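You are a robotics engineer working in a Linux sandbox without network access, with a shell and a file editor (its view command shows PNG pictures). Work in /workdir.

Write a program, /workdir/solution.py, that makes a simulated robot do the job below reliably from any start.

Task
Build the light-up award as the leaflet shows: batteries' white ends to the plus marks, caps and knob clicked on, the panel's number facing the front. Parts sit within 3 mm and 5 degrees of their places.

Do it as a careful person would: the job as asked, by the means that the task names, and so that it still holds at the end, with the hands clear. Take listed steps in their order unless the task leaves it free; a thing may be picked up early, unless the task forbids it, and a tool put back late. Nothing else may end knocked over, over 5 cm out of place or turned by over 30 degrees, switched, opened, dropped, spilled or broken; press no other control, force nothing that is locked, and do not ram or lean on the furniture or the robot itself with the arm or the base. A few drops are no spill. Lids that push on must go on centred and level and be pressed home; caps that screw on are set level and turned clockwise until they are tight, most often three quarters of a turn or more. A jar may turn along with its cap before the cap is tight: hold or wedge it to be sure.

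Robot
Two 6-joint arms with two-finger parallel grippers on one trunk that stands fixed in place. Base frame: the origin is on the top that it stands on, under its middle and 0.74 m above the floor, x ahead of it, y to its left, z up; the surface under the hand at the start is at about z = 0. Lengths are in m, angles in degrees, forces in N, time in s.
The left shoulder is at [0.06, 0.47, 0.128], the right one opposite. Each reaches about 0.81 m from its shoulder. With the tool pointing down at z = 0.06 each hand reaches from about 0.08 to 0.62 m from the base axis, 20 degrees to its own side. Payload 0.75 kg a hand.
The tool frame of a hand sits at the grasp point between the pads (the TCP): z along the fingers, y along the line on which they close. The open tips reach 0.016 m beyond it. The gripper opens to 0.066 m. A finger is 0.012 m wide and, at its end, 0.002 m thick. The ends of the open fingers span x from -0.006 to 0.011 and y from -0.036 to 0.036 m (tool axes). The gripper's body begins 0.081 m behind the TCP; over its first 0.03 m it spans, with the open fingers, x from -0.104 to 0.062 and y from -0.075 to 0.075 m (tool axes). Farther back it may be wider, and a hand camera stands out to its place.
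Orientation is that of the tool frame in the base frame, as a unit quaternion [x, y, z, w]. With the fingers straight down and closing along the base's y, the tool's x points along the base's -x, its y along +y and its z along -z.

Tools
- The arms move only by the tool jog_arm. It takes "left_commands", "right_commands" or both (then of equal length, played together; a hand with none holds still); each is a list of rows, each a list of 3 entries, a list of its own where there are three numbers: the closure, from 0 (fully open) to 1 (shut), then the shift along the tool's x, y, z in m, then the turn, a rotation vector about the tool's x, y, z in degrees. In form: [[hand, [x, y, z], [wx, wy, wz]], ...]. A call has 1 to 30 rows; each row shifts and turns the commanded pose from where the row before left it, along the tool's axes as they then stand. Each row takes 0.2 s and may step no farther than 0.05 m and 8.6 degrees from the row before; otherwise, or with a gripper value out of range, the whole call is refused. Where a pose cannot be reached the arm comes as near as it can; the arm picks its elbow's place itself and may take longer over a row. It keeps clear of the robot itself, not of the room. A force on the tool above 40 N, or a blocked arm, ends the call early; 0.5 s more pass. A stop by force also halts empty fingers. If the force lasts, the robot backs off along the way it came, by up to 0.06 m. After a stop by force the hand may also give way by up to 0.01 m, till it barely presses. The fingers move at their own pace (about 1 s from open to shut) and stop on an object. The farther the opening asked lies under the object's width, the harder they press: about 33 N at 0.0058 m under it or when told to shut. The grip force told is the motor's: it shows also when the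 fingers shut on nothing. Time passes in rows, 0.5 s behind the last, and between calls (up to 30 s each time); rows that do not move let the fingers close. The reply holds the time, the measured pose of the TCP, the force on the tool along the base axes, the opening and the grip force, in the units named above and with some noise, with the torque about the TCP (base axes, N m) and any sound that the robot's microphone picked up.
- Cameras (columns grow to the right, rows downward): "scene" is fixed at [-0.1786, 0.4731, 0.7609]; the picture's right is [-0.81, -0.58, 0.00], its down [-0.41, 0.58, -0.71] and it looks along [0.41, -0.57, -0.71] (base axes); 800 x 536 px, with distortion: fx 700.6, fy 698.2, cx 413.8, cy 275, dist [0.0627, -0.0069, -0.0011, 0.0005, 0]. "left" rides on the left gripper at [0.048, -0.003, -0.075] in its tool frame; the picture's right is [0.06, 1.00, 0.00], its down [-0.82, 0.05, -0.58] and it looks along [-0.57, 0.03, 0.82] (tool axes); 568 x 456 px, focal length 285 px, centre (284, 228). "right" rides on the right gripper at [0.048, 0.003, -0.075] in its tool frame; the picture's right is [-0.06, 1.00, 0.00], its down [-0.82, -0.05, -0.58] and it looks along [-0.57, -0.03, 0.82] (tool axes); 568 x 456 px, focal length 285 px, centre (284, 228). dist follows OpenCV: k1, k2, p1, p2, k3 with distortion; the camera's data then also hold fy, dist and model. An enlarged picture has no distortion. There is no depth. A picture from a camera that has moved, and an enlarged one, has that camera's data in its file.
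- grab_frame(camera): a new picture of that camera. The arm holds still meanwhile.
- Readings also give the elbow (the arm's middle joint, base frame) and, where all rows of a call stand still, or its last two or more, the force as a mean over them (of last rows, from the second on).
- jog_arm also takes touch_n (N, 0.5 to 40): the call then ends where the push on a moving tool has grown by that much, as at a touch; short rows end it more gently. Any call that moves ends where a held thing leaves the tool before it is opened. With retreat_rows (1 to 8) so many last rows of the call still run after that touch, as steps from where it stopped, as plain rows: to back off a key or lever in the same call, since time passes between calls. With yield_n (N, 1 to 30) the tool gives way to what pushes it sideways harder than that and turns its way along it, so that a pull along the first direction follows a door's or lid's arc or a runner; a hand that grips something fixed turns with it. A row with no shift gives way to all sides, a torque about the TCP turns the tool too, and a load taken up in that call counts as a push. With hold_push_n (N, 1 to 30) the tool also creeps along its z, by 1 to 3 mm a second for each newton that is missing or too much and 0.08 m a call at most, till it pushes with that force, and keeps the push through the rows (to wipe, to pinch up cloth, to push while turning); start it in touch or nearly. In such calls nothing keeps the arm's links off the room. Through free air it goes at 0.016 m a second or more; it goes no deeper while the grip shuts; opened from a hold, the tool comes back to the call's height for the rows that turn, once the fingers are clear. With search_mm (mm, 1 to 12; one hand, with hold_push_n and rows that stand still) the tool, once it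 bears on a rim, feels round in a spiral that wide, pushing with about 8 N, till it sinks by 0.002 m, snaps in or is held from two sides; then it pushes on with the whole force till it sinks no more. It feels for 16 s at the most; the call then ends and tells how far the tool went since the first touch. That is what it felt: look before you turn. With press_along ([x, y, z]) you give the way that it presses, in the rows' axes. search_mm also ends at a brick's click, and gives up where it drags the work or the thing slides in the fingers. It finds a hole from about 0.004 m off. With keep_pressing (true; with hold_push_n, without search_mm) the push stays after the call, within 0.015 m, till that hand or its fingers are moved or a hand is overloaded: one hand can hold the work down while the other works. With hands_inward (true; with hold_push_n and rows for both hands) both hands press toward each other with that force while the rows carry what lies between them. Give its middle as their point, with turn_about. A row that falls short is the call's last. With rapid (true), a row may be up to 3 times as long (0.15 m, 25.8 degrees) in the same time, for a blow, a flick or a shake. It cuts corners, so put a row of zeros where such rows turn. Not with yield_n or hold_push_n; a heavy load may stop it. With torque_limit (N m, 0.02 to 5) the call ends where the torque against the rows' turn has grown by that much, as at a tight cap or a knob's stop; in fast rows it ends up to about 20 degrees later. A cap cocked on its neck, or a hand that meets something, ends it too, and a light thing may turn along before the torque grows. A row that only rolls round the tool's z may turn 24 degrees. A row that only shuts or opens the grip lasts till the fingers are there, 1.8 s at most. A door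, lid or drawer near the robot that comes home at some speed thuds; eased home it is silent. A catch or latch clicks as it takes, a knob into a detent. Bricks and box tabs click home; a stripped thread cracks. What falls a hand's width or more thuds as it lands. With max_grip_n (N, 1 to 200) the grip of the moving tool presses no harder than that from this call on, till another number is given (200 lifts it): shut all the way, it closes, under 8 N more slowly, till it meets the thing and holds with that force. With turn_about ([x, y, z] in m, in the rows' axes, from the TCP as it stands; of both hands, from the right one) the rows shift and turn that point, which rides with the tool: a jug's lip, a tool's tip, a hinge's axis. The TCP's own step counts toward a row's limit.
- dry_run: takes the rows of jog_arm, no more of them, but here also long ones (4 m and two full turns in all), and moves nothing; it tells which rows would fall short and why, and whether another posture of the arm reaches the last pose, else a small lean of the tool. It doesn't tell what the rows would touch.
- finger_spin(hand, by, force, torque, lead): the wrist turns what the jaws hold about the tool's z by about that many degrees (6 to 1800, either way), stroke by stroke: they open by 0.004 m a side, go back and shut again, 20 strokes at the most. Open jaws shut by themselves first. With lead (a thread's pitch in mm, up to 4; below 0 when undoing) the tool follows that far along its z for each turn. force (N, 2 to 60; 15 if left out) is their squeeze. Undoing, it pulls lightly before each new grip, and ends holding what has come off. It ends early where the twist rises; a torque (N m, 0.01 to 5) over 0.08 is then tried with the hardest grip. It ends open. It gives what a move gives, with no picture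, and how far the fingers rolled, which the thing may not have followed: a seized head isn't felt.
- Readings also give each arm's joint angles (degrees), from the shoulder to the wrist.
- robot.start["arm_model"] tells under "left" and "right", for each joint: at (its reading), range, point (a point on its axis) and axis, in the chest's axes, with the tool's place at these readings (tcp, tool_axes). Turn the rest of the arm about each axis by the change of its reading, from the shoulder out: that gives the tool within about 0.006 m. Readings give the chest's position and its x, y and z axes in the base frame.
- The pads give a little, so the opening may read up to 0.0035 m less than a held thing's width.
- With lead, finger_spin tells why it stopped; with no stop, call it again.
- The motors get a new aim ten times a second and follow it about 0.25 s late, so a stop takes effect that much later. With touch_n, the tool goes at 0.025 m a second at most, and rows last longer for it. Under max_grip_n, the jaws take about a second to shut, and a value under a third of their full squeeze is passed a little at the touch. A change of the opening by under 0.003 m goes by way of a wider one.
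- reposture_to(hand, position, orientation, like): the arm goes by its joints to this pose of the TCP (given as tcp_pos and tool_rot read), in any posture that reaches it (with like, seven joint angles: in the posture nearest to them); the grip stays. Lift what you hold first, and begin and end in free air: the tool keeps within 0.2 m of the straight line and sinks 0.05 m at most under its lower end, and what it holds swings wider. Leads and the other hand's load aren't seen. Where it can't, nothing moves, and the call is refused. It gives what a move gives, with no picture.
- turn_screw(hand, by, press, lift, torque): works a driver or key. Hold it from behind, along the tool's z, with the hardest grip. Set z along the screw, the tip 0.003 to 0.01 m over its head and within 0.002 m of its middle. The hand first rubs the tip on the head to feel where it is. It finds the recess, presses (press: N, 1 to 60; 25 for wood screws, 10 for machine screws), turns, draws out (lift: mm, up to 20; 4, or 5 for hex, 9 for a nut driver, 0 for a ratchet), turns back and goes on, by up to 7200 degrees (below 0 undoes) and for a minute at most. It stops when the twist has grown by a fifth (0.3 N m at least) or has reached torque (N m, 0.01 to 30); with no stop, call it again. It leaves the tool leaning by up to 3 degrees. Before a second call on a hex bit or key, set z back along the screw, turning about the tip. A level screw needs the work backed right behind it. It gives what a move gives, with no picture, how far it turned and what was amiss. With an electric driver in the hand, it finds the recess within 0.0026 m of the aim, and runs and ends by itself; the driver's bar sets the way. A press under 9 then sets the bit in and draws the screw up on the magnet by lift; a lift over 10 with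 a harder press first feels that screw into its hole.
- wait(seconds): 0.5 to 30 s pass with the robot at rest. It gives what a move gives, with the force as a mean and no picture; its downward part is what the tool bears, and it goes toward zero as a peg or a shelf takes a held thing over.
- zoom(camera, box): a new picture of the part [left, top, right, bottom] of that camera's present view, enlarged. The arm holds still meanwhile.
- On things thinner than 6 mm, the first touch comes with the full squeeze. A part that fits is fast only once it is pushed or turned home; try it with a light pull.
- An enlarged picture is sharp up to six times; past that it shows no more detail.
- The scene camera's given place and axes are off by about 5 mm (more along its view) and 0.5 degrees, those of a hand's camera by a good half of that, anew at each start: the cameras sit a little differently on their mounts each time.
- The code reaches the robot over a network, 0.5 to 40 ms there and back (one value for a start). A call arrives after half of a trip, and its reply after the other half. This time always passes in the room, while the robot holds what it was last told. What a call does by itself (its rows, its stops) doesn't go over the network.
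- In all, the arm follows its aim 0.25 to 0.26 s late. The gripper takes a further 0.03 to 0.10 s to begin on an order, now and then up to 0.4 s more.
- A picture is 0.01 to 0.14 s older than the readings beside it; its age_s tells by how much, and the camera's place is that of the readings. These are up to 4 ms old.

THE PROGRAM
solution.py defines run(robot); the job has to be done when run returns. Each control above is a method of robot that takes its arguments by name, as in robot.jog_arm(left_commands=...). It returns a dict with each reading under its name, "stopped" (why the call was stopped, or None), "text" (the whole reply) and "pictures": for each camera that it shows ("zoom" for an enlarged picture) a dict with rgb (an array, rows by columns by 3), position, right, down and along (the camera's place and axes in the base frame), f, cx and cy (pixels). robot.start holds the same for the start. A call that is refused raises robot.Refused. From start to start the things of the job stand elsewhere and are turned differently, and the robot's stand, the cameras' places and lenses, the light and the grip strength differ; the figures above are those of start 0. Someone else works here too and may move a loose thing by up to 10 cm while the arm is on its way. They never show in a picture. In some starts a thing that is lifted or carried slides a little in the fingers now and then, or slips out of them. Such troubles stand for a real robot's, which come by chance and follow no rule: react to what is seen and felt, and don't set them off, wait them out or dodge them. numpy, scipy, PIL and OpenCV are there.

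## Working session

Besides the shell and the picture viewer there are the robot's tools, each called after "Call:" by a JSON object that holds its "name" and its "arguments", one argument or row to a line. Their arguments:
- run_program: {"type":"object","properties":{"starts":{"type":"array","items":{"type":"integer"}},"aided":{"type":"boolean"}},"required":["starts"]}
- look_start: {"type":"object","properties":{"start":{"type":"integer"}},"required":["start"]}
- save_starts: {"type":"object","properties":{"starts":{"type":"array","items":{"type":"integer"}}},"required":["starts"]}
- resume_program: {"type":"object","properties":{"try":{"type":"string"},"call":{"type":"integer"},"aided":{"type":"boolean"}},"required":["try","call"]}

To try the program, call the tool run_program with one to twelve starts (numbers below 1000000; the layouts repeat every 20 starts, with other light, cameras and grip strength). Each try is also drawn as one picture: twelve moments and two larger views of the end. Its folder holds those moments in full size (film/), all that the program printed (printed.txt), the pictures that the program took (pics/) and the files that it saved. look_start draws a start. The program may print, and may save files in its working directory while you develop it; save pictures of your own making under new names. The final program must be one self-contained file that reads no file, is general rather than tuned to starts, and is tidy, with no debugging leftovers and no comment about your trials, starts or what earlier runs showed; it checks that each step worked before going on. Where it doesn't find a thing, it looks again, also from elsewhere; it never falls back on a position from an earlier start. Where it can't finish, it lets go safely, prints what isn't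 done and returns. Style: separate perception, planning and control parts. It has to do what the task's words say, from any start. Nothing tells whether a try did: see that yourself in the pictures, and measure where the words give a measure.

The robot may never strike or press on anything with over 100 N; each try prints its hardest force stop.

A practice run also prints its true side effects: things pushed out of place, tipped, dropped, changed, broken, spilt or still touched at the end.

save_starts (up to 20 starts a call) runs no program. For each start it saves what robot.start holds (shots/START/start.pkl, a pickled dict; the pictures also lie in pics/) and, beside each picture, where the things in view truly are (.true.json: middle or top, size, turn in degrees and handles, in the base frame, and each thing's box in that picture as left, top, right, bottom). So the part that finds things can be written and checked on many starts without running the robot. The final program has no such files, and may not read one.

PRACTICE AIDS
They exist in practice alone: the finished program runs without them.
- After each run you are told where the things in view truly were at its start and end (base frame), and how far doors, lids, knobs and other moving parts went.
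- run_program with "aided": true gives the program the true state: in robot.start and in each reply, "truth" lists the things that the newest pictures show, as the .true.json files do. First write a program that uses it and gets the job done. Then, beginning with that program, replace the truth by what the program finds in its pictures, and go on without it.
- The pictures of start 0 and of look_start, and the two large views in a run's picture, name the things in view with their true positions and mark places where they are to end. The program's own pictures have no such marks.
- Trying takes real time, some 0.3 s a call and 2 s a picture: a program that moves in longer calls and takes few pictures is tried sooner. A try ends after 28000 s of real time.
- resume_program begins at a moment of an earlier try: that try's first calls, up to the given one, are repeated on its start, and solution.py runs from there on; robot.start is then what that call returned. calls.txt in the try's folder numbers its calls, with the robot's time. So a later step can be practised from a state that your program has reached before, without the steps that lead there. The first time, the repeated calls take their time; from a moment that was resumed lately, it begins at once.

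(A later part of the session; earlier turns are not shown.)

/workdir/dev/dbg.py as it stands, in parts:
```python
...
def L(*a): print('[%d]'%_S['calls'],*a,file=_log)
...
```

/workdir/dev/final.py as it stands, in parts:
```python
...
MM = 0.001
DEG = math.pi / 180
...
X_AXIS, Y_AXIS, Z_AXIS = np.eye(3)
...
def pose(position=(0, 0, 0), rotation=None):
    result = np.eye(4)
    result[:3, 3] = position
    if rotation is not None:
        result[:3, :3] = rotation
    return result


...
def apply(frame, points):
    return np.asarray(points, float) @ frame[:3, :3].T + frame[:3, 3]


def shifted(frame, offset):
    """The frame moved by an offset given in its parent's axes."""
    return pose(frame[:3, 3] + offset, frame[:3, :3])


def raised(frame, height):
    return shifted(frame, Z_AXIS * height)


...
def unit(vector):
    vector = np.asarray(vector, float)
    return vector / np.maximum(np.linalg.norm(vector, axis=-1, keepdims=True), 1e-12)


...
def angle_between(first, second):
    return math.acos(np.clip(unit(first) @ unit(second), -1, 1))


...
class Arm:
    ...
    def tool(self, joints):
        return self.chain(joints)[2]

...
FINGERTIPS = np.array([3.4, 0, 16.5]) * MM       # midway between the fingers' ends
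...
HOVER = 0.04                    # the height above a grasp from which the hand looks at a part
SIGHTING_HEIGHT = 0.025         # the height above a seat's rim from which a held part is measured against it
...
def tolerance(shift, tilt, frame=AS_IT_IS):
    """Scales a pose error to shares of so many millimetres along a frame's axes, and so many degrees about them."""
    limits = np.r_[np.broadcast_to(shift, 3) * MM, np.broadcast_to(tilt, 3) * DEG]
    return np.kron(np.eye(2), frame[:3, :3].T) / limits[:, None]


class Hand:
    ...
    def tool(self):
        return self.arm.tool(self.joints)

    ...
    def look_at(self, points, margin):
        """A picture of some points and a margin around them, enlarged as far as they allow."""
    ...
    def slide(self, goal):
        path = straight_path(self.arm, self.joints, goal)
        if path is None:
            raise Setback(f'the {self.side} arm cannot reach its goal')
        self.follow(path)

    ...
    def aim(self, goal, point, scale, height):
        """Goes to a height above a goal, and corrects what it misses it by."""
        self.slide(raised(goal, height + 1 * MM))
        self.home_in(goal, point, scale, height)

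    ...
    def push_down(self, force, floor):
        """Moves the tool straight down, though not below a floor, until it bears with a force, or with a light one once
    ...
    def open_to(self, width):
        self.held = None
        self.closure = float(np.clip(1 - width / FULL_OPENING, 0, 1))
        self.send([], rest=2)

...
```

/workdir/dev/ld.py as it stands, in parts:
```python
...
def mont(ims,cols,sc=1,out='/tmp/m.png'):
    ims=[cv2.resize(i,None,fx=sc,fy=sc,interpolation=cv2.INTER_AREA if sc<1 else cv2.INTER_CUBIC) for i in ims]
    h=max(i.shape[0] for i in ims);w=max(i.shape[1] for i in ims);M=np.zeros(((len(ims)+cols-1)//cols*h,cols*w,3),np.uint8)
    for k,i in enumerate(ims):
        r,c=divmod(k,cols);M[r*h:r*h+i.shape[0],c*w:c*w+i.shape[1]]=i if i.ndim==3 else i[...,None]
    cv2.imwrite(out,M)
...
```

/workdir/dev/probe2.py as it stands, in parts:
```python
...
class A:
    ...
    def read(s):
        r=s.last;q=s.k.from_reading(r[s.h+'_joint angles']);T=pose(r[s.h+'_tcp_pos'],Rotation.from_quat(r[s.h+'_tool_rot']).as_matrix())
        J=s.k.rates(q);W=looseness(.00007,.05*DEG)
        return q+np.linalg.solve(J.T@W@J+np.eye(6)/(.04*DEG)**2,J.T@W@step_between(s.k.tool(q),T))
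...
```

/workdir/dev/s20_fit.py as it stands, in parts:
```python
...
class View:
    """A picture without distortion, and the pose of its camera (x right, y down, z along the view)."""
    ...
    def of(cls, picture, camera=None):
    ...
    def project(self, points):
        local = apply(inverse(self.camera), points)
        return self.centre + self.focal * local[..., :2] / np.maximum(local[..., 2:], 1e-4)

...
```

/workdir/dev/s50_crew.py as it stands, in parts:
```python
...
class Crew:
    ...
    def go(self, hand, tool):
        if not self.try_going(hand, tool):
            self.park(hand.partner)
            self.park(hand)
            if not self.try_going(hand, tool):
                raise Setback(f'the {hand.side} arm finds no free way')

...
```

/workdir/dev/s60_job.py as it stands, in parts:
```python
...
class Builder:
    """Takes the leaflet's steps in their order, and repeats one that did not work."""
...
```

```bash
cd /workdir/runs; for d in 0[2-3]*_start*; do n=$(grep -c "PICK LED bar.*STOP" $d/log.txt 2>/dev/null); if [ "${n:-0}" -gt 0 ]; then echo "$d $(grep -E 'FOUND LED|PICK LED|held thing left the tool; the commanded pose is now the measured one$' $d/log.txt | grep -v 'NEWKEY\|STOPPED' | awk '{ if ($2=="PICK") printf "P%s(%s) ", substr($5,1,1), $6; else if ($2=="FOUND") printf "F%s ", $NF; else printf "slip " }')"; fi; done; df -h /workdir | tail -1
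```

```text
023_start126 Pl(STOP) F] Pl(final) 
023_start128 Pl(STOP) F] Pl(final) 
024_start126 Pl(STOP) F] Pl(final) slip 
025_start148 Pl(STOP) F] Pl(final) 
026_start148 Pl(STOP) F] Pl(final) 
026_start152 Pl(STOP) F] Pl(final) F] Pl(final) F] Pl(final) F] Pl(final) F] Pl(final) F] Pl(final) 
032_start166 Pl(STOP) F] Pl(final) 
032_start168 Pl(STOP) F] Pl(STOP) F] Pl(final) 
034_start172 Pl(STOP) F] Pl(final) 
036_start183 Pl(final) F1.00 Pl(final) F1.00 Pl(final) F1.00 Pl(final) F1.00 Pl(final) F1.00 Pl(final) F1.00 Pl(final) F1.00 Pr(final) F1.00 Pl(final) F1.00 Pr(STOP) 
036_start186 Pl(STOP) F1.00 Pl(final) F1.00 Pl(final) F1.00 Pl(final) F1.00 Pl(final) 
036_start188 Pl(STOP) Pl(STOP) F1.00 Pl(final) F1.00 Pl(final) 
036_start192 Pl(STOP) slip F0.00 Pl(STOP) F1.00 Pr(final) slip 
037_start186 Pl(STOP) F0.00 Pl(STOP) slip F0.00 Pl(STOP) F1.00 Pr(final) 
039_start206 Pl(STOP) F0.00 Pl(STOP) F0.00 Pl(STOP) F1.00 Pr(final) 
039_start208 Pl(STOP) slip F0.00 Pl(STOP) F-1.00 Pl(STOP) F0.00 Pl(STOP) F-1.00 Pl(STOP) F0.00 Pl(STOP) F0.00 Pl(STOP) F1.00 Pl(final) 
039_start212 Pl(STOP) F1.00 Pl(final) slip F1.00 Pr(final) slip F0.00 Pl(STOP) F1.00 Pr(final) 
/dev/vda        252G   13G   69G  16% /
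```

```bash
cd /workdir/dev; cat s40_hand.py; cat dbg.py | head -120
```

```text
# ======================================================================================================================
# Control: one soft arm with its gripper and camera
# ======================================================================================================================

class Setback(Exception):
    """A step did not go as planned; the job looks again and repeats it."""


def tolerance(shift, tilt, frame=AS_IT_IS):
    """Scales a pose error to shares of so many millimetres along a frame's axes, and so many degrees about them."""
    limits = np.r_[np.broadcast_to(shift, 3) * MM, np.broadcast_to(tilt, 3) * DEG]
    return np.kron(np.eye(2), frame[:3, :3].T) / limits[:, None]


class Hand:
    """Moves an arm in true poses: it keeps track of the command and of the joints' friction."""

    PLAY = np.array([0.3, 2.1, 0.7, 0.4, 0.55, 0.4]) * DEG          # a turning joint trails its command by half of this
    SLACK = np.array([0.1, 0.8, 0.2, 0.12, 0.16, 0.12]) * DEG       # half of what a command surely has to make up
    SCATTER = np.array([0.04, 0.13, 0.1, 0.1, 0.12, 0.12]) * DEG    # a nudged joint sticks and slips by about this
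    DROOP = np.array([0, 0.3, 0.2, 0, 0, 0]) * DEG
    STIFFNESS = np.array([90, 430, 400, 80, 73, 20])                # N m / rad
    SHOULDER_FRICTION = 1.7                                         # N m, as it shows in the force reading
    FINE_JOINTS = (0, 3, 4, 5)                                      # shoulder and elbow move in larger jerks
    TOUCH = 4.0                                                     # N
    ENTERED = 2.5 * MM                                              # a part so far below a rim is surely past it

    def __init__(self, robot, side):
        self.robot, self.side = robot, side
        self.arm = Arm(side, robot.start)
        self.partner, self.snaps = None, 0
        self.take(robot.start)
        self.command, self.way, self.lost = self.reading.copy(), np.zeros(6), False
        self.closure = 0.0
        self.lens = View.of(robot.start['pictures'][side])
        self.given_mount = inverse(self.arm.tool(self.reading)) @ self.lens.camera
        self.arm.mount = self.given_mount.copy()
        self.held, self.hold = None, None       # the thing in the fingers, and its pose in the tool's frame
        self.grip, self.taken_at = None, None   # how it was taken, and where the tool then stood

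    # ---- readings

    def take(self, reply):
        """Keeps a reply's readings; joints and pose, each rounded, together give finer joint angles."""
        tool = pose(reply[f'{self.side}_tcp_pos'], Rotation.from_quat(reply[f'{self.side}_tool_rot']).as_matrix())
        self.reading = self.arm.refined(self.arm.from_reading(reply[f'{self.side}_joint angles']), tool,
                                        looseness(0.07 * MM, 0.05 * DEG))
        self.width = reply[f'{self.side}_width']
        self.force = np.array(reply.get(f'{self.side}_mean force', reply[f'{self.side}_force']))

    @property
    def joints(self):
        return self.reading + self.arm.offsets

    @property
    def tool(self):
        return self.arm.tool(self.joints)

    @property
    def bearing(self):
        """The force with which the tool bears down on something, beyond what the shoulder's friction explains."""
        lever = self.arm.rates(self.joints)[:3, 1]
        return (-lever @ self.force - self.SHOULDER_FRICTION) / max(abs(lever[2]), 0.1)

    def body(self):
        points, _, tool = self.arm.chain(self.joints)
        links = [(LINK, pose(start, turn_onto(Z_AXIS, end - start))) for start, end in (points[1:3], points[2:4])]
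        return [(HAND, tool)] + fingers_at(tool, self.width) + links

    def load(self):
        return [(self.held.kind.shape, self.tool @ self.hold)] if self.held else []

    # ---- pictures

    def look(self, box=None):
        if box is None:
            picture = self.robot.grab_frame(camera=self.side)['pictures'][self.side]
        else:
            picture = self.robot.zoom(camera=self.side, box=box)['pictures']['zoom']
        self.reading = self.arm.refined(self.reading, camera_pose(picture) @ inverse(self.given_mount),
                                        looseness(0.01 * MM, 0.005 * DEG))
        return HandView(picture, self.arm, self.reading, self.width)

    def look_at(self, points, margin):
        """A picture of some points and a margin around them, enlarged as far as they allow."""
        self.lens.camera, size = self.tool @ self.arm.mount, self.lens.size
        pixels, border = self.lens.project(points), margin / self.lens.pixel_size(points.mean(axis=0))
        low, high = np.clip([pixels.min(axis=0) - border, pixels.max(axis=0) + border], 0, size)
        share = max(((high - low) / size).max(), 1 / 6)
        if share > 0.85:
            return self.look()
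        corner = np.clip((low + high - share * size) / 2, 0, (1 - share) * size)
        return self.look([int(value) for value in (*corner, *(corner + share * size))])

    def share_seen(self, tool, points, screens):
        """How many of some points the camera would show from a tool pose."""
        self.lens.camera = tool @ self.arm.mount
        hidden = self.lens.hidden(points, fingers_at(tool, self.width) + screens)
        return (self.lens.frames(self.lens.project(points), 12) & ~hidden).mean()

    # ---- moves

    def send(self, commands, rest=1, **options):
        """Plays a list of commanded postures as rows, then so many rows that stand still."""
        rows, tool = [], self.arm.tool(self.command)
        for joints in commands:
            goal = self.arm.tool(joints)
            step = step_between(tool, goal)
            count = math.ceil(max(np.linalg.norm(step[:3]) / 0.045, np.linalg.norm(step[3:]) / (8.4 * DEG), 1e-6))
            for part in [blend(tool, goal, (index + 1) / count) for index in range(count)]:
                step = step_between(tool, part)
                rows.append([self.closure, step[:3].tolist(), (step[3:] / DEG).tolist()])
                tool = part
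            self.command = joints
        rows += [[self.closure, [0, 0, 0], [0, 0, 0]]] * rest
        for first in range(0, len(rows), 30):
            reply = self.robot.jog_arm(**{f'{self.side}_commands': rows[first:first + 30]}, **options)
            self.take(reply)
            self.partner.take(reply)        # an arm that stands still creeps toward its command
            self.snaps += any(sound in str(reply.get('heard')) for sound in ('snap', 'click'))
            trouble = reply['stopped'] or next((text for name, text in reply.items() if 'out of reach' in name), None)
            if trouble:
                self.command, self.way, self.lost = self.reading.copy(), np.zeros(6), True
            if trouble and commands:
                raise Setback(f'the {self.side} arm stopped: {trouble}')

    def follow(self, *legs):
        """Runs along lists of postures, pausing between them, each joint commanded ahead by what friction takes."""
        commands, before = [], self.joints
        for leg in legs:
            for joints in leg:
                self.way = np.where(np.abs(joints - before) > 0.05 * DEG, np.sign(joints - before), self.way)
                commands.append(joints - self.arm.offsets - self.DROOP + 0.45 * self.way * self.PLAY)
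                before = joints
            commands.append(commands[-1])
        self.send(commands)
        if self.bearing < 2:
            self.command = self.command + (0.9 if self.lost else 0.2) * (self.joints - before)
            self.lost = False

    def slide(self, goal):
        path = straight_path(self.arm, self.joints, goal)
        if path is None:
            raise Setback(f'the {self.side} arm cannot reach its goal')
        self.follow(path)

    def rise(self, height):
        self.slide(raised(self.tool, height))

    def nudge(self, change):
        """Turns joints by small amounts. One that turns back is first taken through most of its friction; the others,
        but for the shoulder, have the strain taken off, so that their friction holds them where they are."""
        way = np.where(np.abs(change) > 0.01 * DEG, np.sign(change), self.way * np.eye(6)[1])
        slack, self.way = (way - self.way) * self.SLACK, way
        self.send([self.command + change + slack], rest=2)

    def miss(self, goal, point, height=0.0):
        """How far a point on the tool is from standing a height above its place in a goal, and how each joint changes
        that. Above is meant along the shoulder's arc, so that the shoulder alone can bring it down on the goal."""
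        rates, up = self.arm.rates(self.joints, point), np.eye(6)[2]
        slant = np.eye(6) - np.outer(rates[:, 1] / rates[2, 1] - up, up)
        return slant @ difference(self.tool, goal, point) + up * height, slant @ rates

    def height_over(self, goal, point):
        return -difference(self.tool, goal, point)[2]

    def correct(self, goal, point, scale, height=0.0, joints=range(6)):
        """Nudges as few of some joints as will do to bring the miss down."""
        error, rates = (scale @ value for value in self.miss(goal, point, height))
        sets = [np.isin(range(6), chosen) for count in range(1, 7) for chosen in itertools.combinations(joints, count)]
        changes = [np.linalg.lstsq(rates * used, error, rcond=1e-6)[0] * used for used in sets]
        left = [np.sum((error - rates @ change) ** 2) + 0.5 * np.sum((rates * self.SCATTER * used) ** 2)
                for used, change in zip(sets, changes)]
        least = min(self.arm.leeway(self.joints), -4 * DEG)
        barred = [self.arm.leeway(self.joints + change) < least for change in changes]
        self.nudge(changes[np.lexsort([left, barred])[0]])

    def home_in(self, goal, point, scale, height=0.0, joints=range(6)):
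        for _ in range(3):
            if np.linalg.norm(scale @ self.miss(goal, point, height)[0]) > 1 and self.bearing < self.TOUCH:
                self.correct(goal, point, scale, height, joints)

    def aim(self, goal, point, scale, height):
        """Goes to a height above a goal, and corrects what it misses it by."""
        self.slide(raised(goal, height + 1 * MM))
        self.home_in(goal, point, scale, height)

    def sink(self, left):
        """Lowers the tool by the shoulder alone, by a safe share of the way that is left."""
        step = np.clip(0.6 * left, 1.5 * MM, 4 * MM) if self.bearing < 1.5 else 1 * MM
        self.nudge(np.eye(6)[1] * step / -self.arm.rates(self.joints)[2, 1])

    def sink_to(self, goal, point, height):
        """Sinks until the tool is no higher than that above a goal, or is held up; gives the height that it reached."""
        for _ in range(15):
            if self.height_over(goal, point) > height and self.bearing < self.TOUCH:
                self.sink(self.height_over(goal, point) - height)
        return self.height_over(goal, point)

    def feel_in(self, goal, point, play, rounds=50):
        """Brings a held part into the opening that it meets at a goal. It sinks while it is lined up, is aimed anew
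        while it is not, and never bears hard on the rim. False if it stays out."""
        for count in range(rounds):
            height = self.height_over(goal, point)
            if height < -self.ENTERED:
                return True
            allowed = 0.6 + 0.5 * count / rounds + max(height / self.ENTERED - 1, 0)
            if height < -0.6 * self.ENTERED or np.linalg.norm(play @ self.miss(goal, point)[0]) < allowed:
                if self.bearing > 1.4 * self.TOUCH:
                    break
                self.sink(height + self.ENTERED)
            elif self.bearing > self.TOUCH:
                self.ease_off()
            else:
                self.correct(goal, point, play, joints=self.FINE_JOINTS)
        return False

    def push_down(self, force, floor):
        """Moves the tool straight down, though not below a floor, until it bears with a force, or with a light one once
        something has snapped. True if something has."""
        snaps = self.snaps
        for _ in range(40):
            if self.snaps > snaps:
                force = min(force, 2 * self.TOUCH)
            if self.bearing >= force or self.tool[2, 3] < floor:
                break
            rates = self.arm.rates(self.joints)
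            if self.bearing < self.TOUCH:
                change = np.linalg.solve(rates, np.eye(6)[2] * -3 * MM)
            else:
                change = -rates[2] * min(force + 2 - self.bearing, 8) / self.STIFFNESS
            self.send([self.command + change], rest=2)
        self.ease_off()
        return self.snaps > snaps

    def ease_off(self):
        for _ in range(3):
            if self.bearing > self.TOUCH:
                self.send([self.command + self.arm.rates(self.joints)[2] * self.bearing / self.STIFFNESS], rest=2)

    # ---- the gripper

    def open_to(self, width):
        self.held = None
        self.closure = float(np.clip(1 - width / FULL_OPENING, 0, 1))
        self.send([], rest=2)

    def shut(self):
        self.closure = 1.0
        self.send([], rest=3)

    def still_holds(self):
        self.send([], rest=3)
        return self.width > 3 * MM


# ---- development wrapper (not part of the final program)
import pickle,os,time,json,base64
np.set_printoptions(precision=2,suppress=True,linewidth=200)
_log=open('log.txt','w',buffering=1);_S=dict(calls=0,pic=0,job=None)
def L(*a): print('[%d]'%_S['calls'],*a,file=_log)
class _R:
    def __init__(s,r): s.r=r;s.start=r.start;s.Refused=r.Refused
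    def __getattr__(s,n):
        def f(**k):
            _S['calls']+=1;rep=getattr(s.r,n)(**k)
            new=set(rep)-_S.setdefault('keys',set(rep));_S['keys']|=new
            for x in new:
                if 'times' not in x and 'allow' not in x: L('NEWKEY',x,str(rep[x])[:200])
            if rep['stopped']: L('STOPPED',rep['stopped'])
            for x in rep:
                if 'sound' in x or 'heard' in x: L('SOUND',rep[x])
            _S['truth']=rep.get('truth')
            return rep
        return f
def _wrap(o,name,after=None,before=None):
    g=o is None;f=globals()[name] if g else getattr(o,name)
    def w(*a,**k):
        if before: before(*a,**k)
        r=f(*a,**k)
        if after: after(r,*a,**k)
        return r
    globals().__setitem__(name,w) if g else setattr(o,name,w)
def _name(shape): return 'rod' if shape is ROD.shape else next((k.name.split()[-1] for k in ORDER+(BASE_KIND,STAND,LEAFLET) if k.shape is shape),'pin%d'%PIN_SHAPES.index(shape) if shape in PIN_SHAPES else '?')
def _fit(fit,views,*a,**k):
    for view in views: _fit1(fit,view,*a,**k)
def _fit1(fit,view,shape,guess,reach,trust,blockers=(),*a,**k):
    _S['pic']+=1;d=difference(guess,fit.place)
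    L('  fit#%d %s sup %.2f n %d d'%(_S['pic'],_name(shape),fit.support,fit.sought),np.r_[d[:3]/MM,d[3:]/DEG].round(1),'sd',(np.sqrt(np.diag(np.linalg.inv(fit.information)))[:3]/MM))
    im=view.rgb[...,::-1].copy()
    for u in EdgeSamples(view,shape,fit.place,blockers).pixels: cv2.circle(im,tuple((u*16).round().astype(int).tolist()),12,(0,255,0),-1,cv2.LINE_AA,4)
    os.makedirs('fits',exist_ok=True);cv2.imwrite('fits/%03d.jpg'%_S['pic'],im)
    pickle.dump(dict(png=cv2.imencode('.png',view.rgb)[1],camera=view.camera,focal=view.focal,centre=view.centre,tool=getattr(view,'tool',None),opening=getattr(view,'opening',None),source=view.source,shape=_name(shape),guess=guess,place=fit.place,trust=trust,reach=reach,
        blockers=[(_name(s) if _name(s)!='?' else 'hand' if s is HAND else 'link' if s is LINK else 'f1' if s is FINGERS[1] else 'f-1',p) for s,p in blockers]),open('fits/%03d.pkl'%_S['pic'],'wb'))
_wrap(None,'measure',_fit)
_wrap(None,'match_lying',lambda f,v,k,g,reach,doubts,bl:reach==13*MM and (_fit1(f,v,k.shape,g[0],reach,upright_trust(g[0],*doubts),bl),L('  UP %.2f'%f.place[2,2])))
_ci=Chart.__init__
def _chart(c,bench,views,*a,**k):
    _ci(c,bench,views,*a,**k)
    if _S['calls']!=_S.get('charted') or len(views)>16:
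        pickle.dump(dict(views=[(cv2.imencode('.png',v.rgb)[1],v.camera,v.focal,v.centre,v.source,v.tool,v.opening) for v in views],casts=bench.casts,args=(a,k),things=[(t.place,t.seat,t.sure) for t in [bench.base,bench.leaflet]+bench.parts]),open('chart_%d.pkl'%_S['calls'],'wb')) if _S.get('installing') else 0
    _S['charted']=_S['calls']
Chart.__init__=_chart
_wrap(Scout,'review',before=lambda s:L('REVIEW'))
def _sent(r,h,*a,**k):
    x=''
    if h.held: x=' part %s'%(apply(inverse(_S['gauge'].base if _S.get('gauge') and _S['gauge'].hand is h else _S['job'].bench.base.place),(h.tool@h.hold)[:3,3])/MM).round(1)
    L('   ',h.side[0],_S.get('what',''),(h.tool[:3,3]/MM).round(1),'b %.1f w %.1f'%(h.bearing,h.width/MM)+x);_S.setdefault('hist',[]).append((_S['calls'],h.side,_S.get('what'),h.command.copy(),h.reading.copy(),h.force,h.bearing))
_wrap(Hand,'send',_sent)
for _n in('follow','correct','sink','ease_off','push_down','open_to','shut','still_holds'): _wrap(Hand,_n,before=lambda *a,_n=_n,**k:_S.update(what=_n))
_U=np.r_[[MM]*3,[DEG]*3]
_wrap(Hand,'aim',lambda r,h,g,p,t,height=0,**k:L('  aimed',h.miss(g,p,height)[0]/_U))
_wrap(Hand,'feel_in',lambda r,h,g,p,*a:L('FEEL',r,_S['calls']-_S['c0'],h.miss(g,p)[0]/_U),lambda *a:_S.update(c0=_S['calls']))
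_wrap(Builder,'approach',lambda r,b,h,g,a:L('APPROACH',r,'left %.1f'%((h.height_over(g.entry(),g.foot())+g.kind.lead_in)/MM)))
_wrap(Builder,'press',before=lambda *a:L('PRESS'))
_wrap(Builder,'set_down',before=lambda *a:L('SETDOWN'))
_wrap(Onlooker,'watch',lambda r,g,*a:L('  SEEN',r is not None and step_between(g.base@g.seat,g.carrier()@r)/_U))
_wrap(None,'led_glow',lambda r,*a:r==r and L('  glow %.3f'%r))
_wrap(Gauge,'__init__',lambda r,g,*a:_S.update(gauge=g))
def _rel(r,g,*a,**k):
    p=inverse(g.base)@g.hand.tool@g.hand.hold;L('  REL',(p[:3,3]/MM).round(2),(turn_vector(p[:3,:3]@rot_z(-round(heading(p[:3,0])/math.pi)*math.pi))/DEG).round(1))
_wrap(Gauge,'sight_base',lambda r,g:g.hand.held and _rel(r,g))
_wrap(None,'weigh_up',lambda r,h,*a:L('  hold',(h.hold[:3,3]/MM),'up',h.hold[:2,2]/DEG))
for _c in(Gauge,Onlooker): _wrap(_c,'sight_part',lambda r,g:L('CHECK',g.kind.name,None if r is None else difference(g.aimed,r,g.kind.middle)/_U))
_wrap(Builder,'choose',lambda r,*a:(lambda t,p:L('PICK',t.kind.name,p.arm.side,'final' if p.final else 'STOP','tilt %.0f cost %.1f'%(angle_between((p.start@p.grip.closing)[:3,2],-Z_AXIS)/DEG,p.cost),t.place[:3,3]/MM))(*r))
_wrap(Gauge,'find_part',lambda r,g,v,k,s:k is not g.kind and L('INSIDE',k.name,None if r is None else difference(s,r,k.middle)/_U))
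_wrap(Scout,'search',lambda r,s,t:L('FOUND',t.kind.name,t.place[:3,3]/MM,'up %.2f'%t.place[2,2]),lambda s,t:L('SEARCH',t.kind.name))
_wrap(Calibration,'solve',lambda r,c:L('cal',len(c.sightings),'rms %.2f'%np.sqrt((c.errors(c.unknowns)[27:]**2).mean()),c.base[:3,3]/MM))
_wrap(Scout,'survey',lambda r,s:[L('at',t.kind.name,None if t.place is None else (t.place[:3,3]/MM).round()) for t in [s.bench.leaflet]+s.bench.parts])
_wrap(Setback,'__init__',lambda r,s,*a:L('SETBACK',*a))
def _snap(b,kind,seat):
    L('INSTALL',kind.name,seat[:3,3]/MM,'cpu %.0f'%time.process_time());B=b.bench;_S['gauge']=None;_S['installing']=1
    pickle.dump(dict(calls=_S['calls'],casts=B.casts,things=[(t.place,t.seat,t.sure) for t in [B.base,B.leaflet]+B.parts],start=_S['start'],
        hands=[(h.arm.offsets,h.arm.mount,{k:getattr(h,k) for k in('reading','command','way','lost','closure','given_mount','width','force')}) for h in b.crew.hands]),open('snap_%d.pkl'%_S['calls'],'wb'))
_wrap(Builder,'advance',before=_snap)
_init=Builder.__init__
def _restore(b,robot):
    path=robot.start['time']>1
    if path: d=pickle.loads(base64.b64decode(_SNAP));robot.start=d['start']
    _S['start']={k:v for k,v in robot.start.items() if k!='truth'}
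    _init(b,robot);_S['job']=b
    if path:
        B=b.bench;B.casts=d['casts'];_S['calls']=d['calls']
        for t,(p,s,*u) in zip([B.base,B.leaflet]+B.parts,d['things'][:2]+d['things'][-8:]): t.place,t.seat,t.sure=p,s,(u+[p is not None])[0]
        b.scout.survey=lambda:True
        for h,(o,m,x) in zip(b.crew.hands,d['hands']): h.arm.offsets,h.arm.mount=o,m;h.__dict__.update(x)
Builder.__init__=_restore
_run=run
def run(robot):
    try: _run(_R(robot))
    except Exception:
        import traceback;L(traceback.format_exc());print(traceback.format_exc()[-400:])
    pickle.dump(_S.get('hist'),open('hist.pkl','wb'))
    L('END calls',_S['calls'])
    L('END cpu %.0f'%time.process_time())
```

```bash
cd /workdir/dev; cat mk.sh; ls ../runs/039_start208/snap_* | tr '\n' ' '; cat > e8.py <<'EOF'

def _shots(hand,tag):
    r=_S['robot'];n=_S['shot']=_S.get('shot',0)+1
    v=hand.look_at(apply(hand.tool,np.array([[0,0,0.016]])),0.03)
    sc=View.of(_S['start']['pictures']['scene']);u=sc.project(apply(hand.tool,FINGERTIPS))
    z=r.zoom(camera='scene',box=[int(u[0]-60),int(u[1]-40),int(u[0]+60),int(u[1]+40)])['pictures']['zoom']['rgb']
    im=np.vstack([cv2.resize(v.rgb,(426,342)),cv2.resize(z,(426,284))])[...,::-1].copy()
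    cv2.putText(im,tag,(5,25),0,.8,(0,0,255),2);cv2.imwrite('shot%02d.png'%n,im)
    L('SHOT',tag,(apply(hand.tool,FINGERTIPS)/MM).round(1),'slant %.1f'%(angle_between(hand.tool[:3,2],-Z_AXIS)/DEG),'b %.1f'%hand.bearing)
def _sd(self,hand,goal):
    _S['robot']=hand.robot
    thing=hand.held
    self.crew.go(hand,raised(goal,SIGHTING_HEIGHT))
    hand.aim(goal,FINGERTIPS,tolerance(4,1.5),6*MM);_shots(hand,'above')
    hand.push_down(hand.TOUCH,goal[2,3]-15*MM);_shots(hand,'down')
    hand.open_to(hand.grip.leaving);_shots(hand,'open')
    t=hand.tool
    for d in (3,6,10,40):
        hand.slide(t@pose([0,0,-d*MM]));_shots(hand,'out%d'%d)
    raise KeyError
Builder.set_down=_sd
EOF
./mk.sh snap=039_start208/snap_95.pkl e8.py
```

```text
#!/bin/bash
# ./mk.sh [final] | ./mk.sh [snap=path] [extra.py ...]
cd /workdir/dev
cat s[0-9][0-9]_*.py > final.py
if [ "$1" = final ]; then cp final.py ../solution.py; else
  cat final.py dbg.py > ../solution.py
  for a in "$@"; do
    case $a in snap=*) echo "_SNAP='$(base64 -w0 /workdir/runs/${a#snap=})'" >> ../solution.py;; *) cat $a >> ../solution.py;; esac
  done
fi
cd .. && python -c "import solution" && wc -l dev/final.py; rm -rf __pycache__ log.txt
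../runs/039_start208/snap_137.pkl ../runs/039_start208/snap_171.pkl ../runs/039_start208/snap_204.pkl ../runs/039_start208/snap_242.pkl ../runs/039_start208/snap_275.pkl ../runs/039_start208/snap_313.pkl ../runs/039_start208/snap_370.pkl ../runs/039_start208/snap_411.pkl ../runs/039_start208/snap_431.pkl ../runs/039_start208/snap_480.pkl ../runs/039_start208/snap_520.pkl ../runs/039_start208/snap_557.pkl ../runs/039_start208/snap_606.pkl ../runs/039_start208/snap_644.pkl ../runs/039_start208/snap_84.pkl ../runs/039_start208/snap_95.pkl 2401 dev/final.py
```

Call:
{"name": "resume_program", "arguments": {
  "try": "039_start208",
  "call": 95
}}

```text
start 208: the program ran to its end; ended at 296 s after 58 calls; force stops 0; side effects: none; picture: runs/040_start208/film.png
truly, at the start (base frame, m): led bar middle [0.184, 0.238, 0.007], turned 67.0 degrees; slotted cover middle [0.428, -0.315, 0.033], turned -127.0 degrees; engraved panel middle [0.492, 0.25, 0.082], turned -90.0 degrees; teal battery middle [0.535, 0.143, 0.022], turned 11.0 degrees; teal battery middle [0.231, 0.136, 0.022], turned -164.0 degrees; dome cap middle [0.279, -0.098, 0.022], turned -100.0 degrees; dome cap middle [0.292, -0.24, 0.022], turned -90.0 degrees; dimmer knob middle [0.292, -0.31, 0.023], turned -90.0 degrees; light base middle [0.357, 0.0, 0.038], turned -90.0 degrees; light kit board middle [0.377, 0.0, 0.019], turned -90.0 degrees; light-up award leaflet middle [0.675, 0.038, 0.133], turned -91.0 degrees
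truly, at the end (base frame, m): led bar middle [0.307, 0.295, 0.022], turned -43.0 degrees; slotted cover middle [0.428, -0.315, 0.033], turned -127.0 degrees; engraved panel middle [0.492, 0.25, 0.082], turned -90.0 degrees; teal battery middle [0.535, 0.143, 0.022], turned 11.0 degrees; teal battery middle [0.231, 0.136, 0.022], turned -164.0 degrees; dome cap middle [0.279, -0.098, 0.022], turned -100.0 degrees; dome cap middle [0.292, -0.24, 0.022], turned -90.0 degrees; dimmer knob middle [0.292, -0.31, 0.023], turned -90.0 degrees; light base middle [0.357, 0.0, 0.038], turned -90.0 degrees; light kit board middle [0.377, 0.0, 0.019], turned -90.0 degrees
^^^^^^^^^^^^^^^^^^^^^^^^^^^
  File "solution.py", line 2160, in attempt
    step(*arguments)
    ~~~~^^^^^^^^^^^^
  File "solution.py", line 2427, in w
    r=f(*a,**k)
  File "solution.py", line 2199, in advance
    self.set_down(hand, handling.goal @ inverse(hand.hold))
    ~~~~~~~~~~~~~^^^^^^^^^^^^^^^^^^^^^^^^^^^^^^^^^^^^^^^^^^
  File "solution.py", line 2523, in _sd
    raise KeyError
KeyError
```

```bash
cd /workdir/dev; grep -A30 "PICK" ../runs/040_start208/log.txt | cut -c1-140 | tail -22; grep SHOT ../runs/040_start208/log.txt; python -c "
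exec(open('ld.py').read())
mont([cv2.imread(p) for p in sorted(glob.glob('../runs/040_start208/shot*.png'))],4)"
```

```text
[119]     l sink [181.2 231.2  25.2] b -5.0 w 25.9
[120]     l shut [181.1 231.4  25.1] b -5.0 w 15.0
[121]     l follow [179.7 232.8  50.8] b -12.2 w 15.0 part [-168.1  235.5   17.7]
[122]   fit#8 bar sup 0.72 n 116 d [-0.9 -0.6 -0.3  1.1  0.4  0. ] sd [0.46 0.45 0.08]
[123]   fit#9 bar sup 0.74 n 116 d [-1.8 -3.1  0.1  2.4 -0.4 -0.1] sd [0.47 0.29 0.09]
[123]   hold [-6.18 -7.41 18.03] up [ 0.07 57.29]
[124]     l follow [281.6 290.6  63.9] b -3.8 w 15.0 part [-62.9 291.4  32.4]
[125]     l follow [281.9 290.7  45.3] b -3.9 w 15.0 part [-62.6 291.4  13.8]
[126]     l correct [282.9 290.1  44.2] b -8.1 w 15.0 part [-61.3 290.7  12.8]
[126]   aimed [-0.18  0.02  0.88 -0.03  0.18 -0.06]
[128] SHOT above [290.5 302.2  35.1] slant 54.8 b -8.1
[129]     l push_down [283.  290.3  43.3] b -6.9 w 15.0 part [-61.2 290.8  11.9]
[130]     l push_down [283.4 289.5  42.5] b -6.2 w 15.0 part [-60.8 289.8  11.2]
[131]     l push_down [283.6 288.8  41.7] b -4.5 w 15.0 part [-60.6 289.   10.4]
[132]     l push_down [283.8 288.3  40.1] b -3.9 w 15.0 part [-60.3 288.3   8.8]
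[133]     l push_down [284.1 288.7  37.6] b -1.8 w 15.0 part [-60.  288.8   6.3]
[134]     l push_down [284.5 288.7  37.1] b 1.7 w 15.0 part [-59.5 288.8   5.8]
[135]     l push_down [285.2 288.5  36.7] b 9.0 w 15.0 part [-58.8 288.6   5.5]
[136]     l ease_off [285.6 288.5  36.8] b 1.8 w 15.0 part [-58.3 288.6   5.7]
[138] SHOT down [293.7 300.4  27.6] slant 55.1 b 1.8
[139]     l open_to [285.8 288.4  37. ] b -5.6 w 21.7
[141] SHOT open [293.8 300.4  27.9] slant 55.2 b -5.5
[128] SHOT above [290.5 302.2  35.1] slant 54.8 b -8.1
[138] SHOT down [293.7 300.4  27.6] slant 55.1 b 1.8
[141] SHOT open [293.8 300.4  27.9] slant 55.2 b -5.5
[144] SHOT out3 [293.5 300.   28.9] slant 55.3 b -12.0
[147] SHOT out6 [291.2 297.3  31.5] slant 55.4 b -12.8
[150] SHOT out10 [288.5 295.4  35.1] slant 55.2 b -11.9
[153] SHOT out40 [270.2 278.5  51.4] slant 55.2 b -11.9
```

View /tmp/m.png

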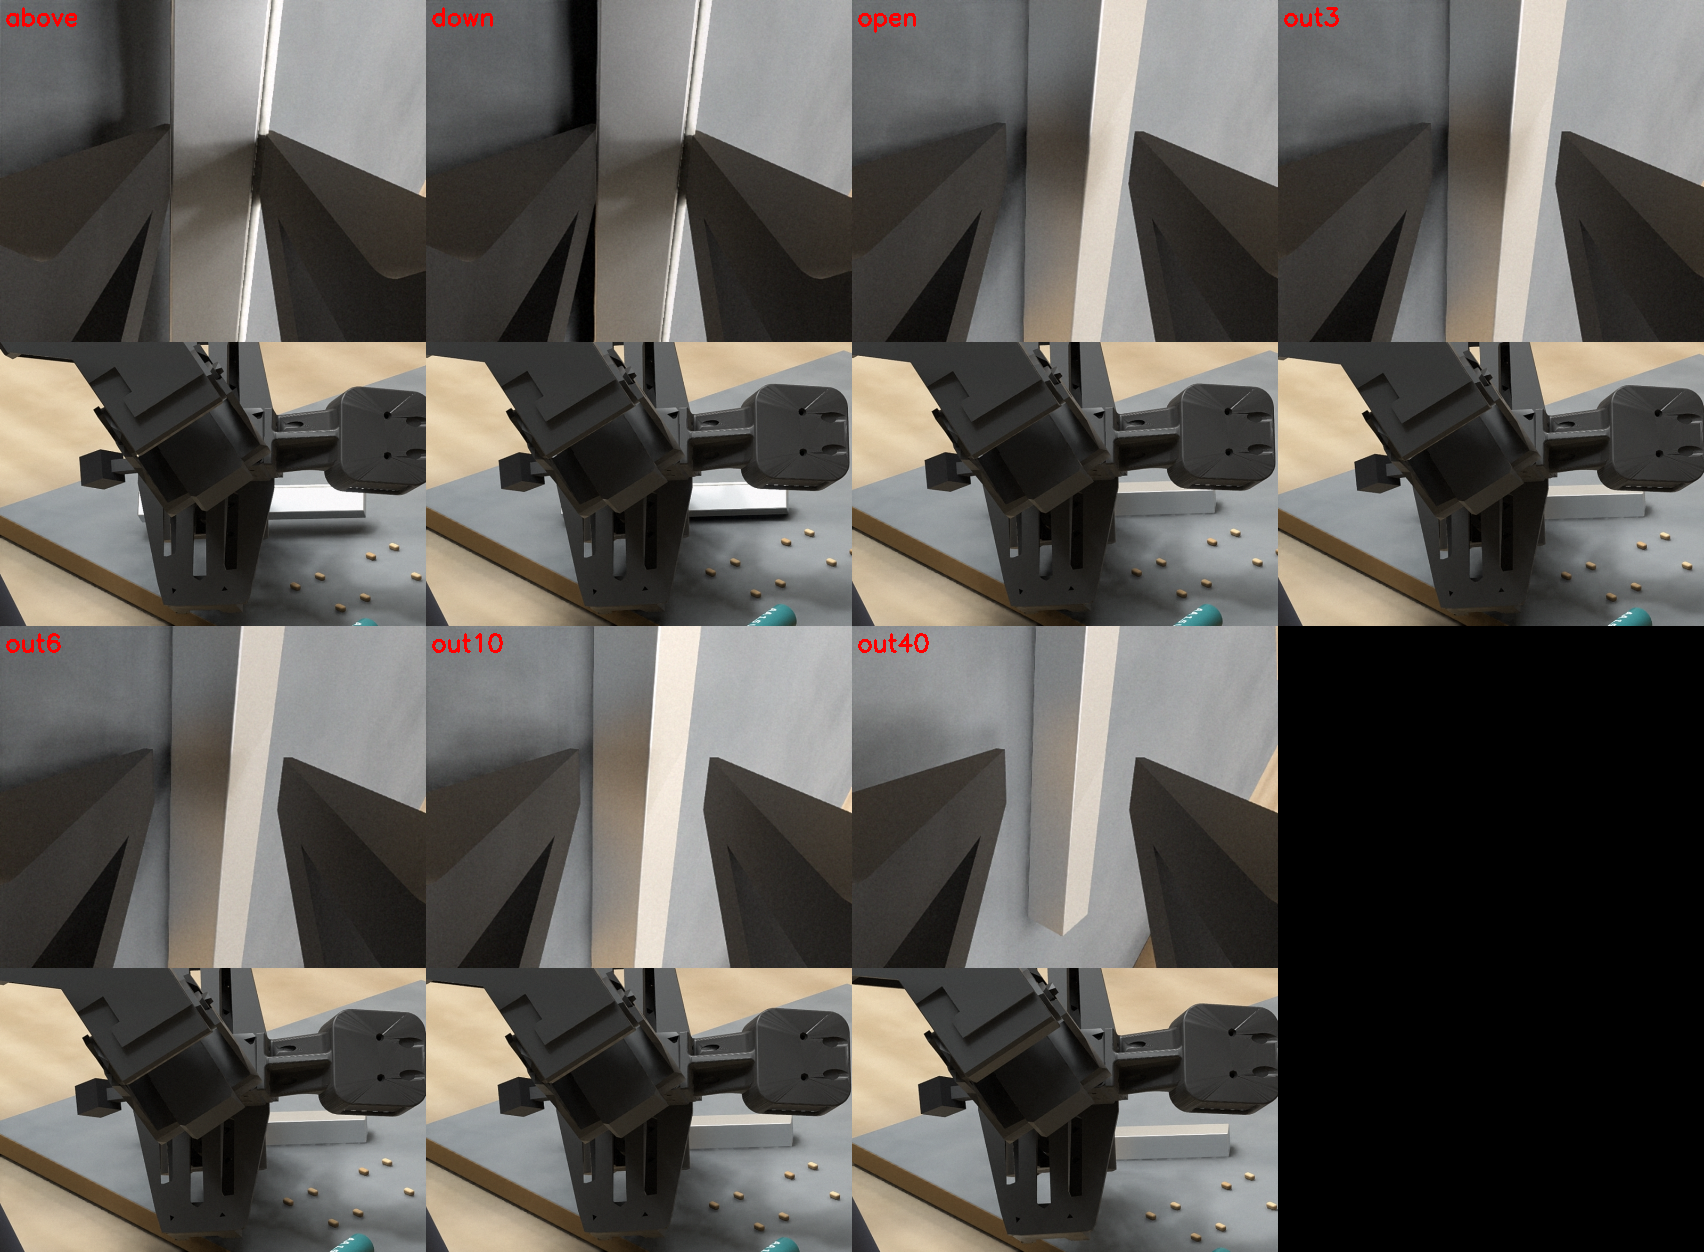

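```bash
cd /workdir/dev; python - <<'EOF'
s=open('e8.py').read()
a=s.index("    hand.open_to(hand.grip.leaving)");b=s.index("    raise KeyError")
s=s[:a]+'''    hand.open_to(hand.width+3.1*MM);_shots(hand,'open')
    t=hand.tool;back=-unit(t[:3,2]*[1,1,0])
    for d in (4,8,12):
        hand.slide(shifted(t,back*d*MM));_shots(hand,'out%d'%d)
    hand.open_to(hand.grip.leaving);_shots(hand,'open2')
    hand.slide(hand.tool@pose([0,0,-HOVER]));_shots(hand,'away')
'''+s[b:]
open('e8.py','w').write(s)
EOF
./mk.sh snap=039_start208/snap_95.pkl e8.py
```

```text
2401 dev/final.py
```

Call:
{"name": "resume_program", "arguments": {
  "try": "039_start208",
  "call": 95
}}

```text
start 208: the program ran to its end; ended at 346 s after 87 calls; force stops 0; side effects: none; picture: runs/041_start208/film.png
truly, at the start (base frame, m): led bar middle [0.184, 0.238, 0.007], turned 67.0 degrees; slotted cover middle [0.428, -0.315, 0.033], turned -127.0 degrees; engraved panel middle [0.492, 0.25, 0.082], turned -90.0 degrees; teal battery middle [0.535, 0.143, 0.022], turned 11.0 degrees; teal battery middle [0.231, 0.136, 0.022], turned -164.0 degrees; dome cap middle [0.279, -0.098, 0.022], turned -100.0 degrees; dome cap middle [0.292, -0.24, 0.022], turned -90.0 degrees; dimmer knob middle [0.292, -0.31, 0.023], turned -90.0 degrees; light base middle [0.357, 0.0, 0.038], turned -90.0 degrees; light kit board middle [0.377, 0.0, 0.019], turned -90.0 degrees; light-up award leaflet middle [0.675, 0.038, 0.133], turned -91.0 degrees
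truly, at the end (base frame, m): led bar middle [0.305, 0.295, 0.022], turned -44.0 degrees; slotted cover middle [0.428, -0.315, 0.033], turned -127.0 degrees; engraved panel middle [0.492, 0.25, 0.082], turned -90.0 degrees; teal battery middle [0.535, 0.143, 0.022], turned 11.0 degrees; teal battery middle [0.231, 0.136, 0.022], turned -164.0 degrees; dome cap middle [0.279, -0.098, 0.022], turned -100.0 degrees; dome cap middle [0.292, -0.24, 0.022], turned -90.0 degrees; dimmer knob middle [0.292, -0.31, 0.023], turned -90.0 degrees; light base middle [0.357, 0.0, 0.038], turned -90.0 degrees; light kit board middle [0.377, 0.0, 0.019], turned -90.0 degrees
While fitting the LED bar, the left arm stopped: stopped in row 24 (left hand): the held thing left the tool; the commanded pose is now the measured one.
^^^^^^^^^^^^^^^^^^^^^^^^^^^
  File "solution.py", line 2160, in attempt
    step(*arguments)
    ~~~~^^^^^^^^^^^^
  File "solution.py", line 2427, in w
    r=f(*a,**k)
  File "solution.py", line 2199, in advance
    self.set_down(hand, handling.goal @ inverse(hand.hold))
    ~~~~~~~~~~~~~^^^^^^^^^^^^^^^^^^^^^^^^^^^^^^^^^^^^^^^^^^
  File "solution.py", line 2525, in _sd
    raise KeyError
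KeyError
```

```bash
cd /workdir/dev; grep -A30 "PICK" ../runs/041_start208/log.txt | cut -c1-140 | tail -12; grep SHOT ../runs/041_start208/log.txt; python -c "
exec(open('ld.py').read())
mont([cv2.imread(p) for p in sorted(glob.glob('../runs/041_start208/shot*.png'))],4)"
```

```text
[155] SHOT above [287.5 305.9  34.1] slant 55.3 b -8.8
[156]     l push_down [279.8 293.1  42.7] b -7.1 w 15.0 part [-61.3 288.6  12.8]
[157]     l push_down [280.3 292.4  42.3] b -5.6 w 15.0 part [-60.7 287.7  12.4]
[158]     l push_down [280.2 292.   41. ] b -4.2 w 15.0 part [-60.8 287.3  11.2]
[159]     l push_down [280.6 292.   38.2] b -1.8 w 15.0 part [-60.3 287.3   8.5]
[160]     l push_down [281.  292.   36.6] b 0.7 w 15.0 part [-60.  287.2   6.8]
[161]     l push_down [281.2 291.9  36.1] b 5.9 w 15.0 part [-59.7 287.1   6.3]
[162]     l ease_off [281.4 291.9  36.2] b 1.8 w 15.0 part [-59.5 287.1   6.5]
[164] SHOT down [289.8 303.2  27.1] slant 55.3 b 1.8
[165]     l open_to [281.9 292.1  37.2] b -5.3 w 18.2
[167] SHOT open [290.6 303.2  27.8] slant 55.6 b -5.3
[168]     l follow [279.5 289.8  36.7] b -7.1 w 18.2
[155] SHOT above [287.5 305.9  34.1] slant 55.3 b -8.8
[164] SHOT down [289.8 303.2  27.1] slant 55.3 b 1.8
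[167] SHOT open [290.6 303.2  27.8] slant 55.6 b -5.3
[170] SHOT out4 [287.9 301.2  27.5] slant 55.5 b -7.1
[173] SHOT out8 [285.  298.4  27.4] slant 55.6 b -7.6
[176] SHOT out12 [282.5 296.2  27.1] slant 55.6 b -7.8
[179] SHOT open2 [282.5 296.1  27.7] slant 55.8 b -5.0
[182] SHOT away [258.2 274.8  49.9] slant 55.7 b -12.3
```

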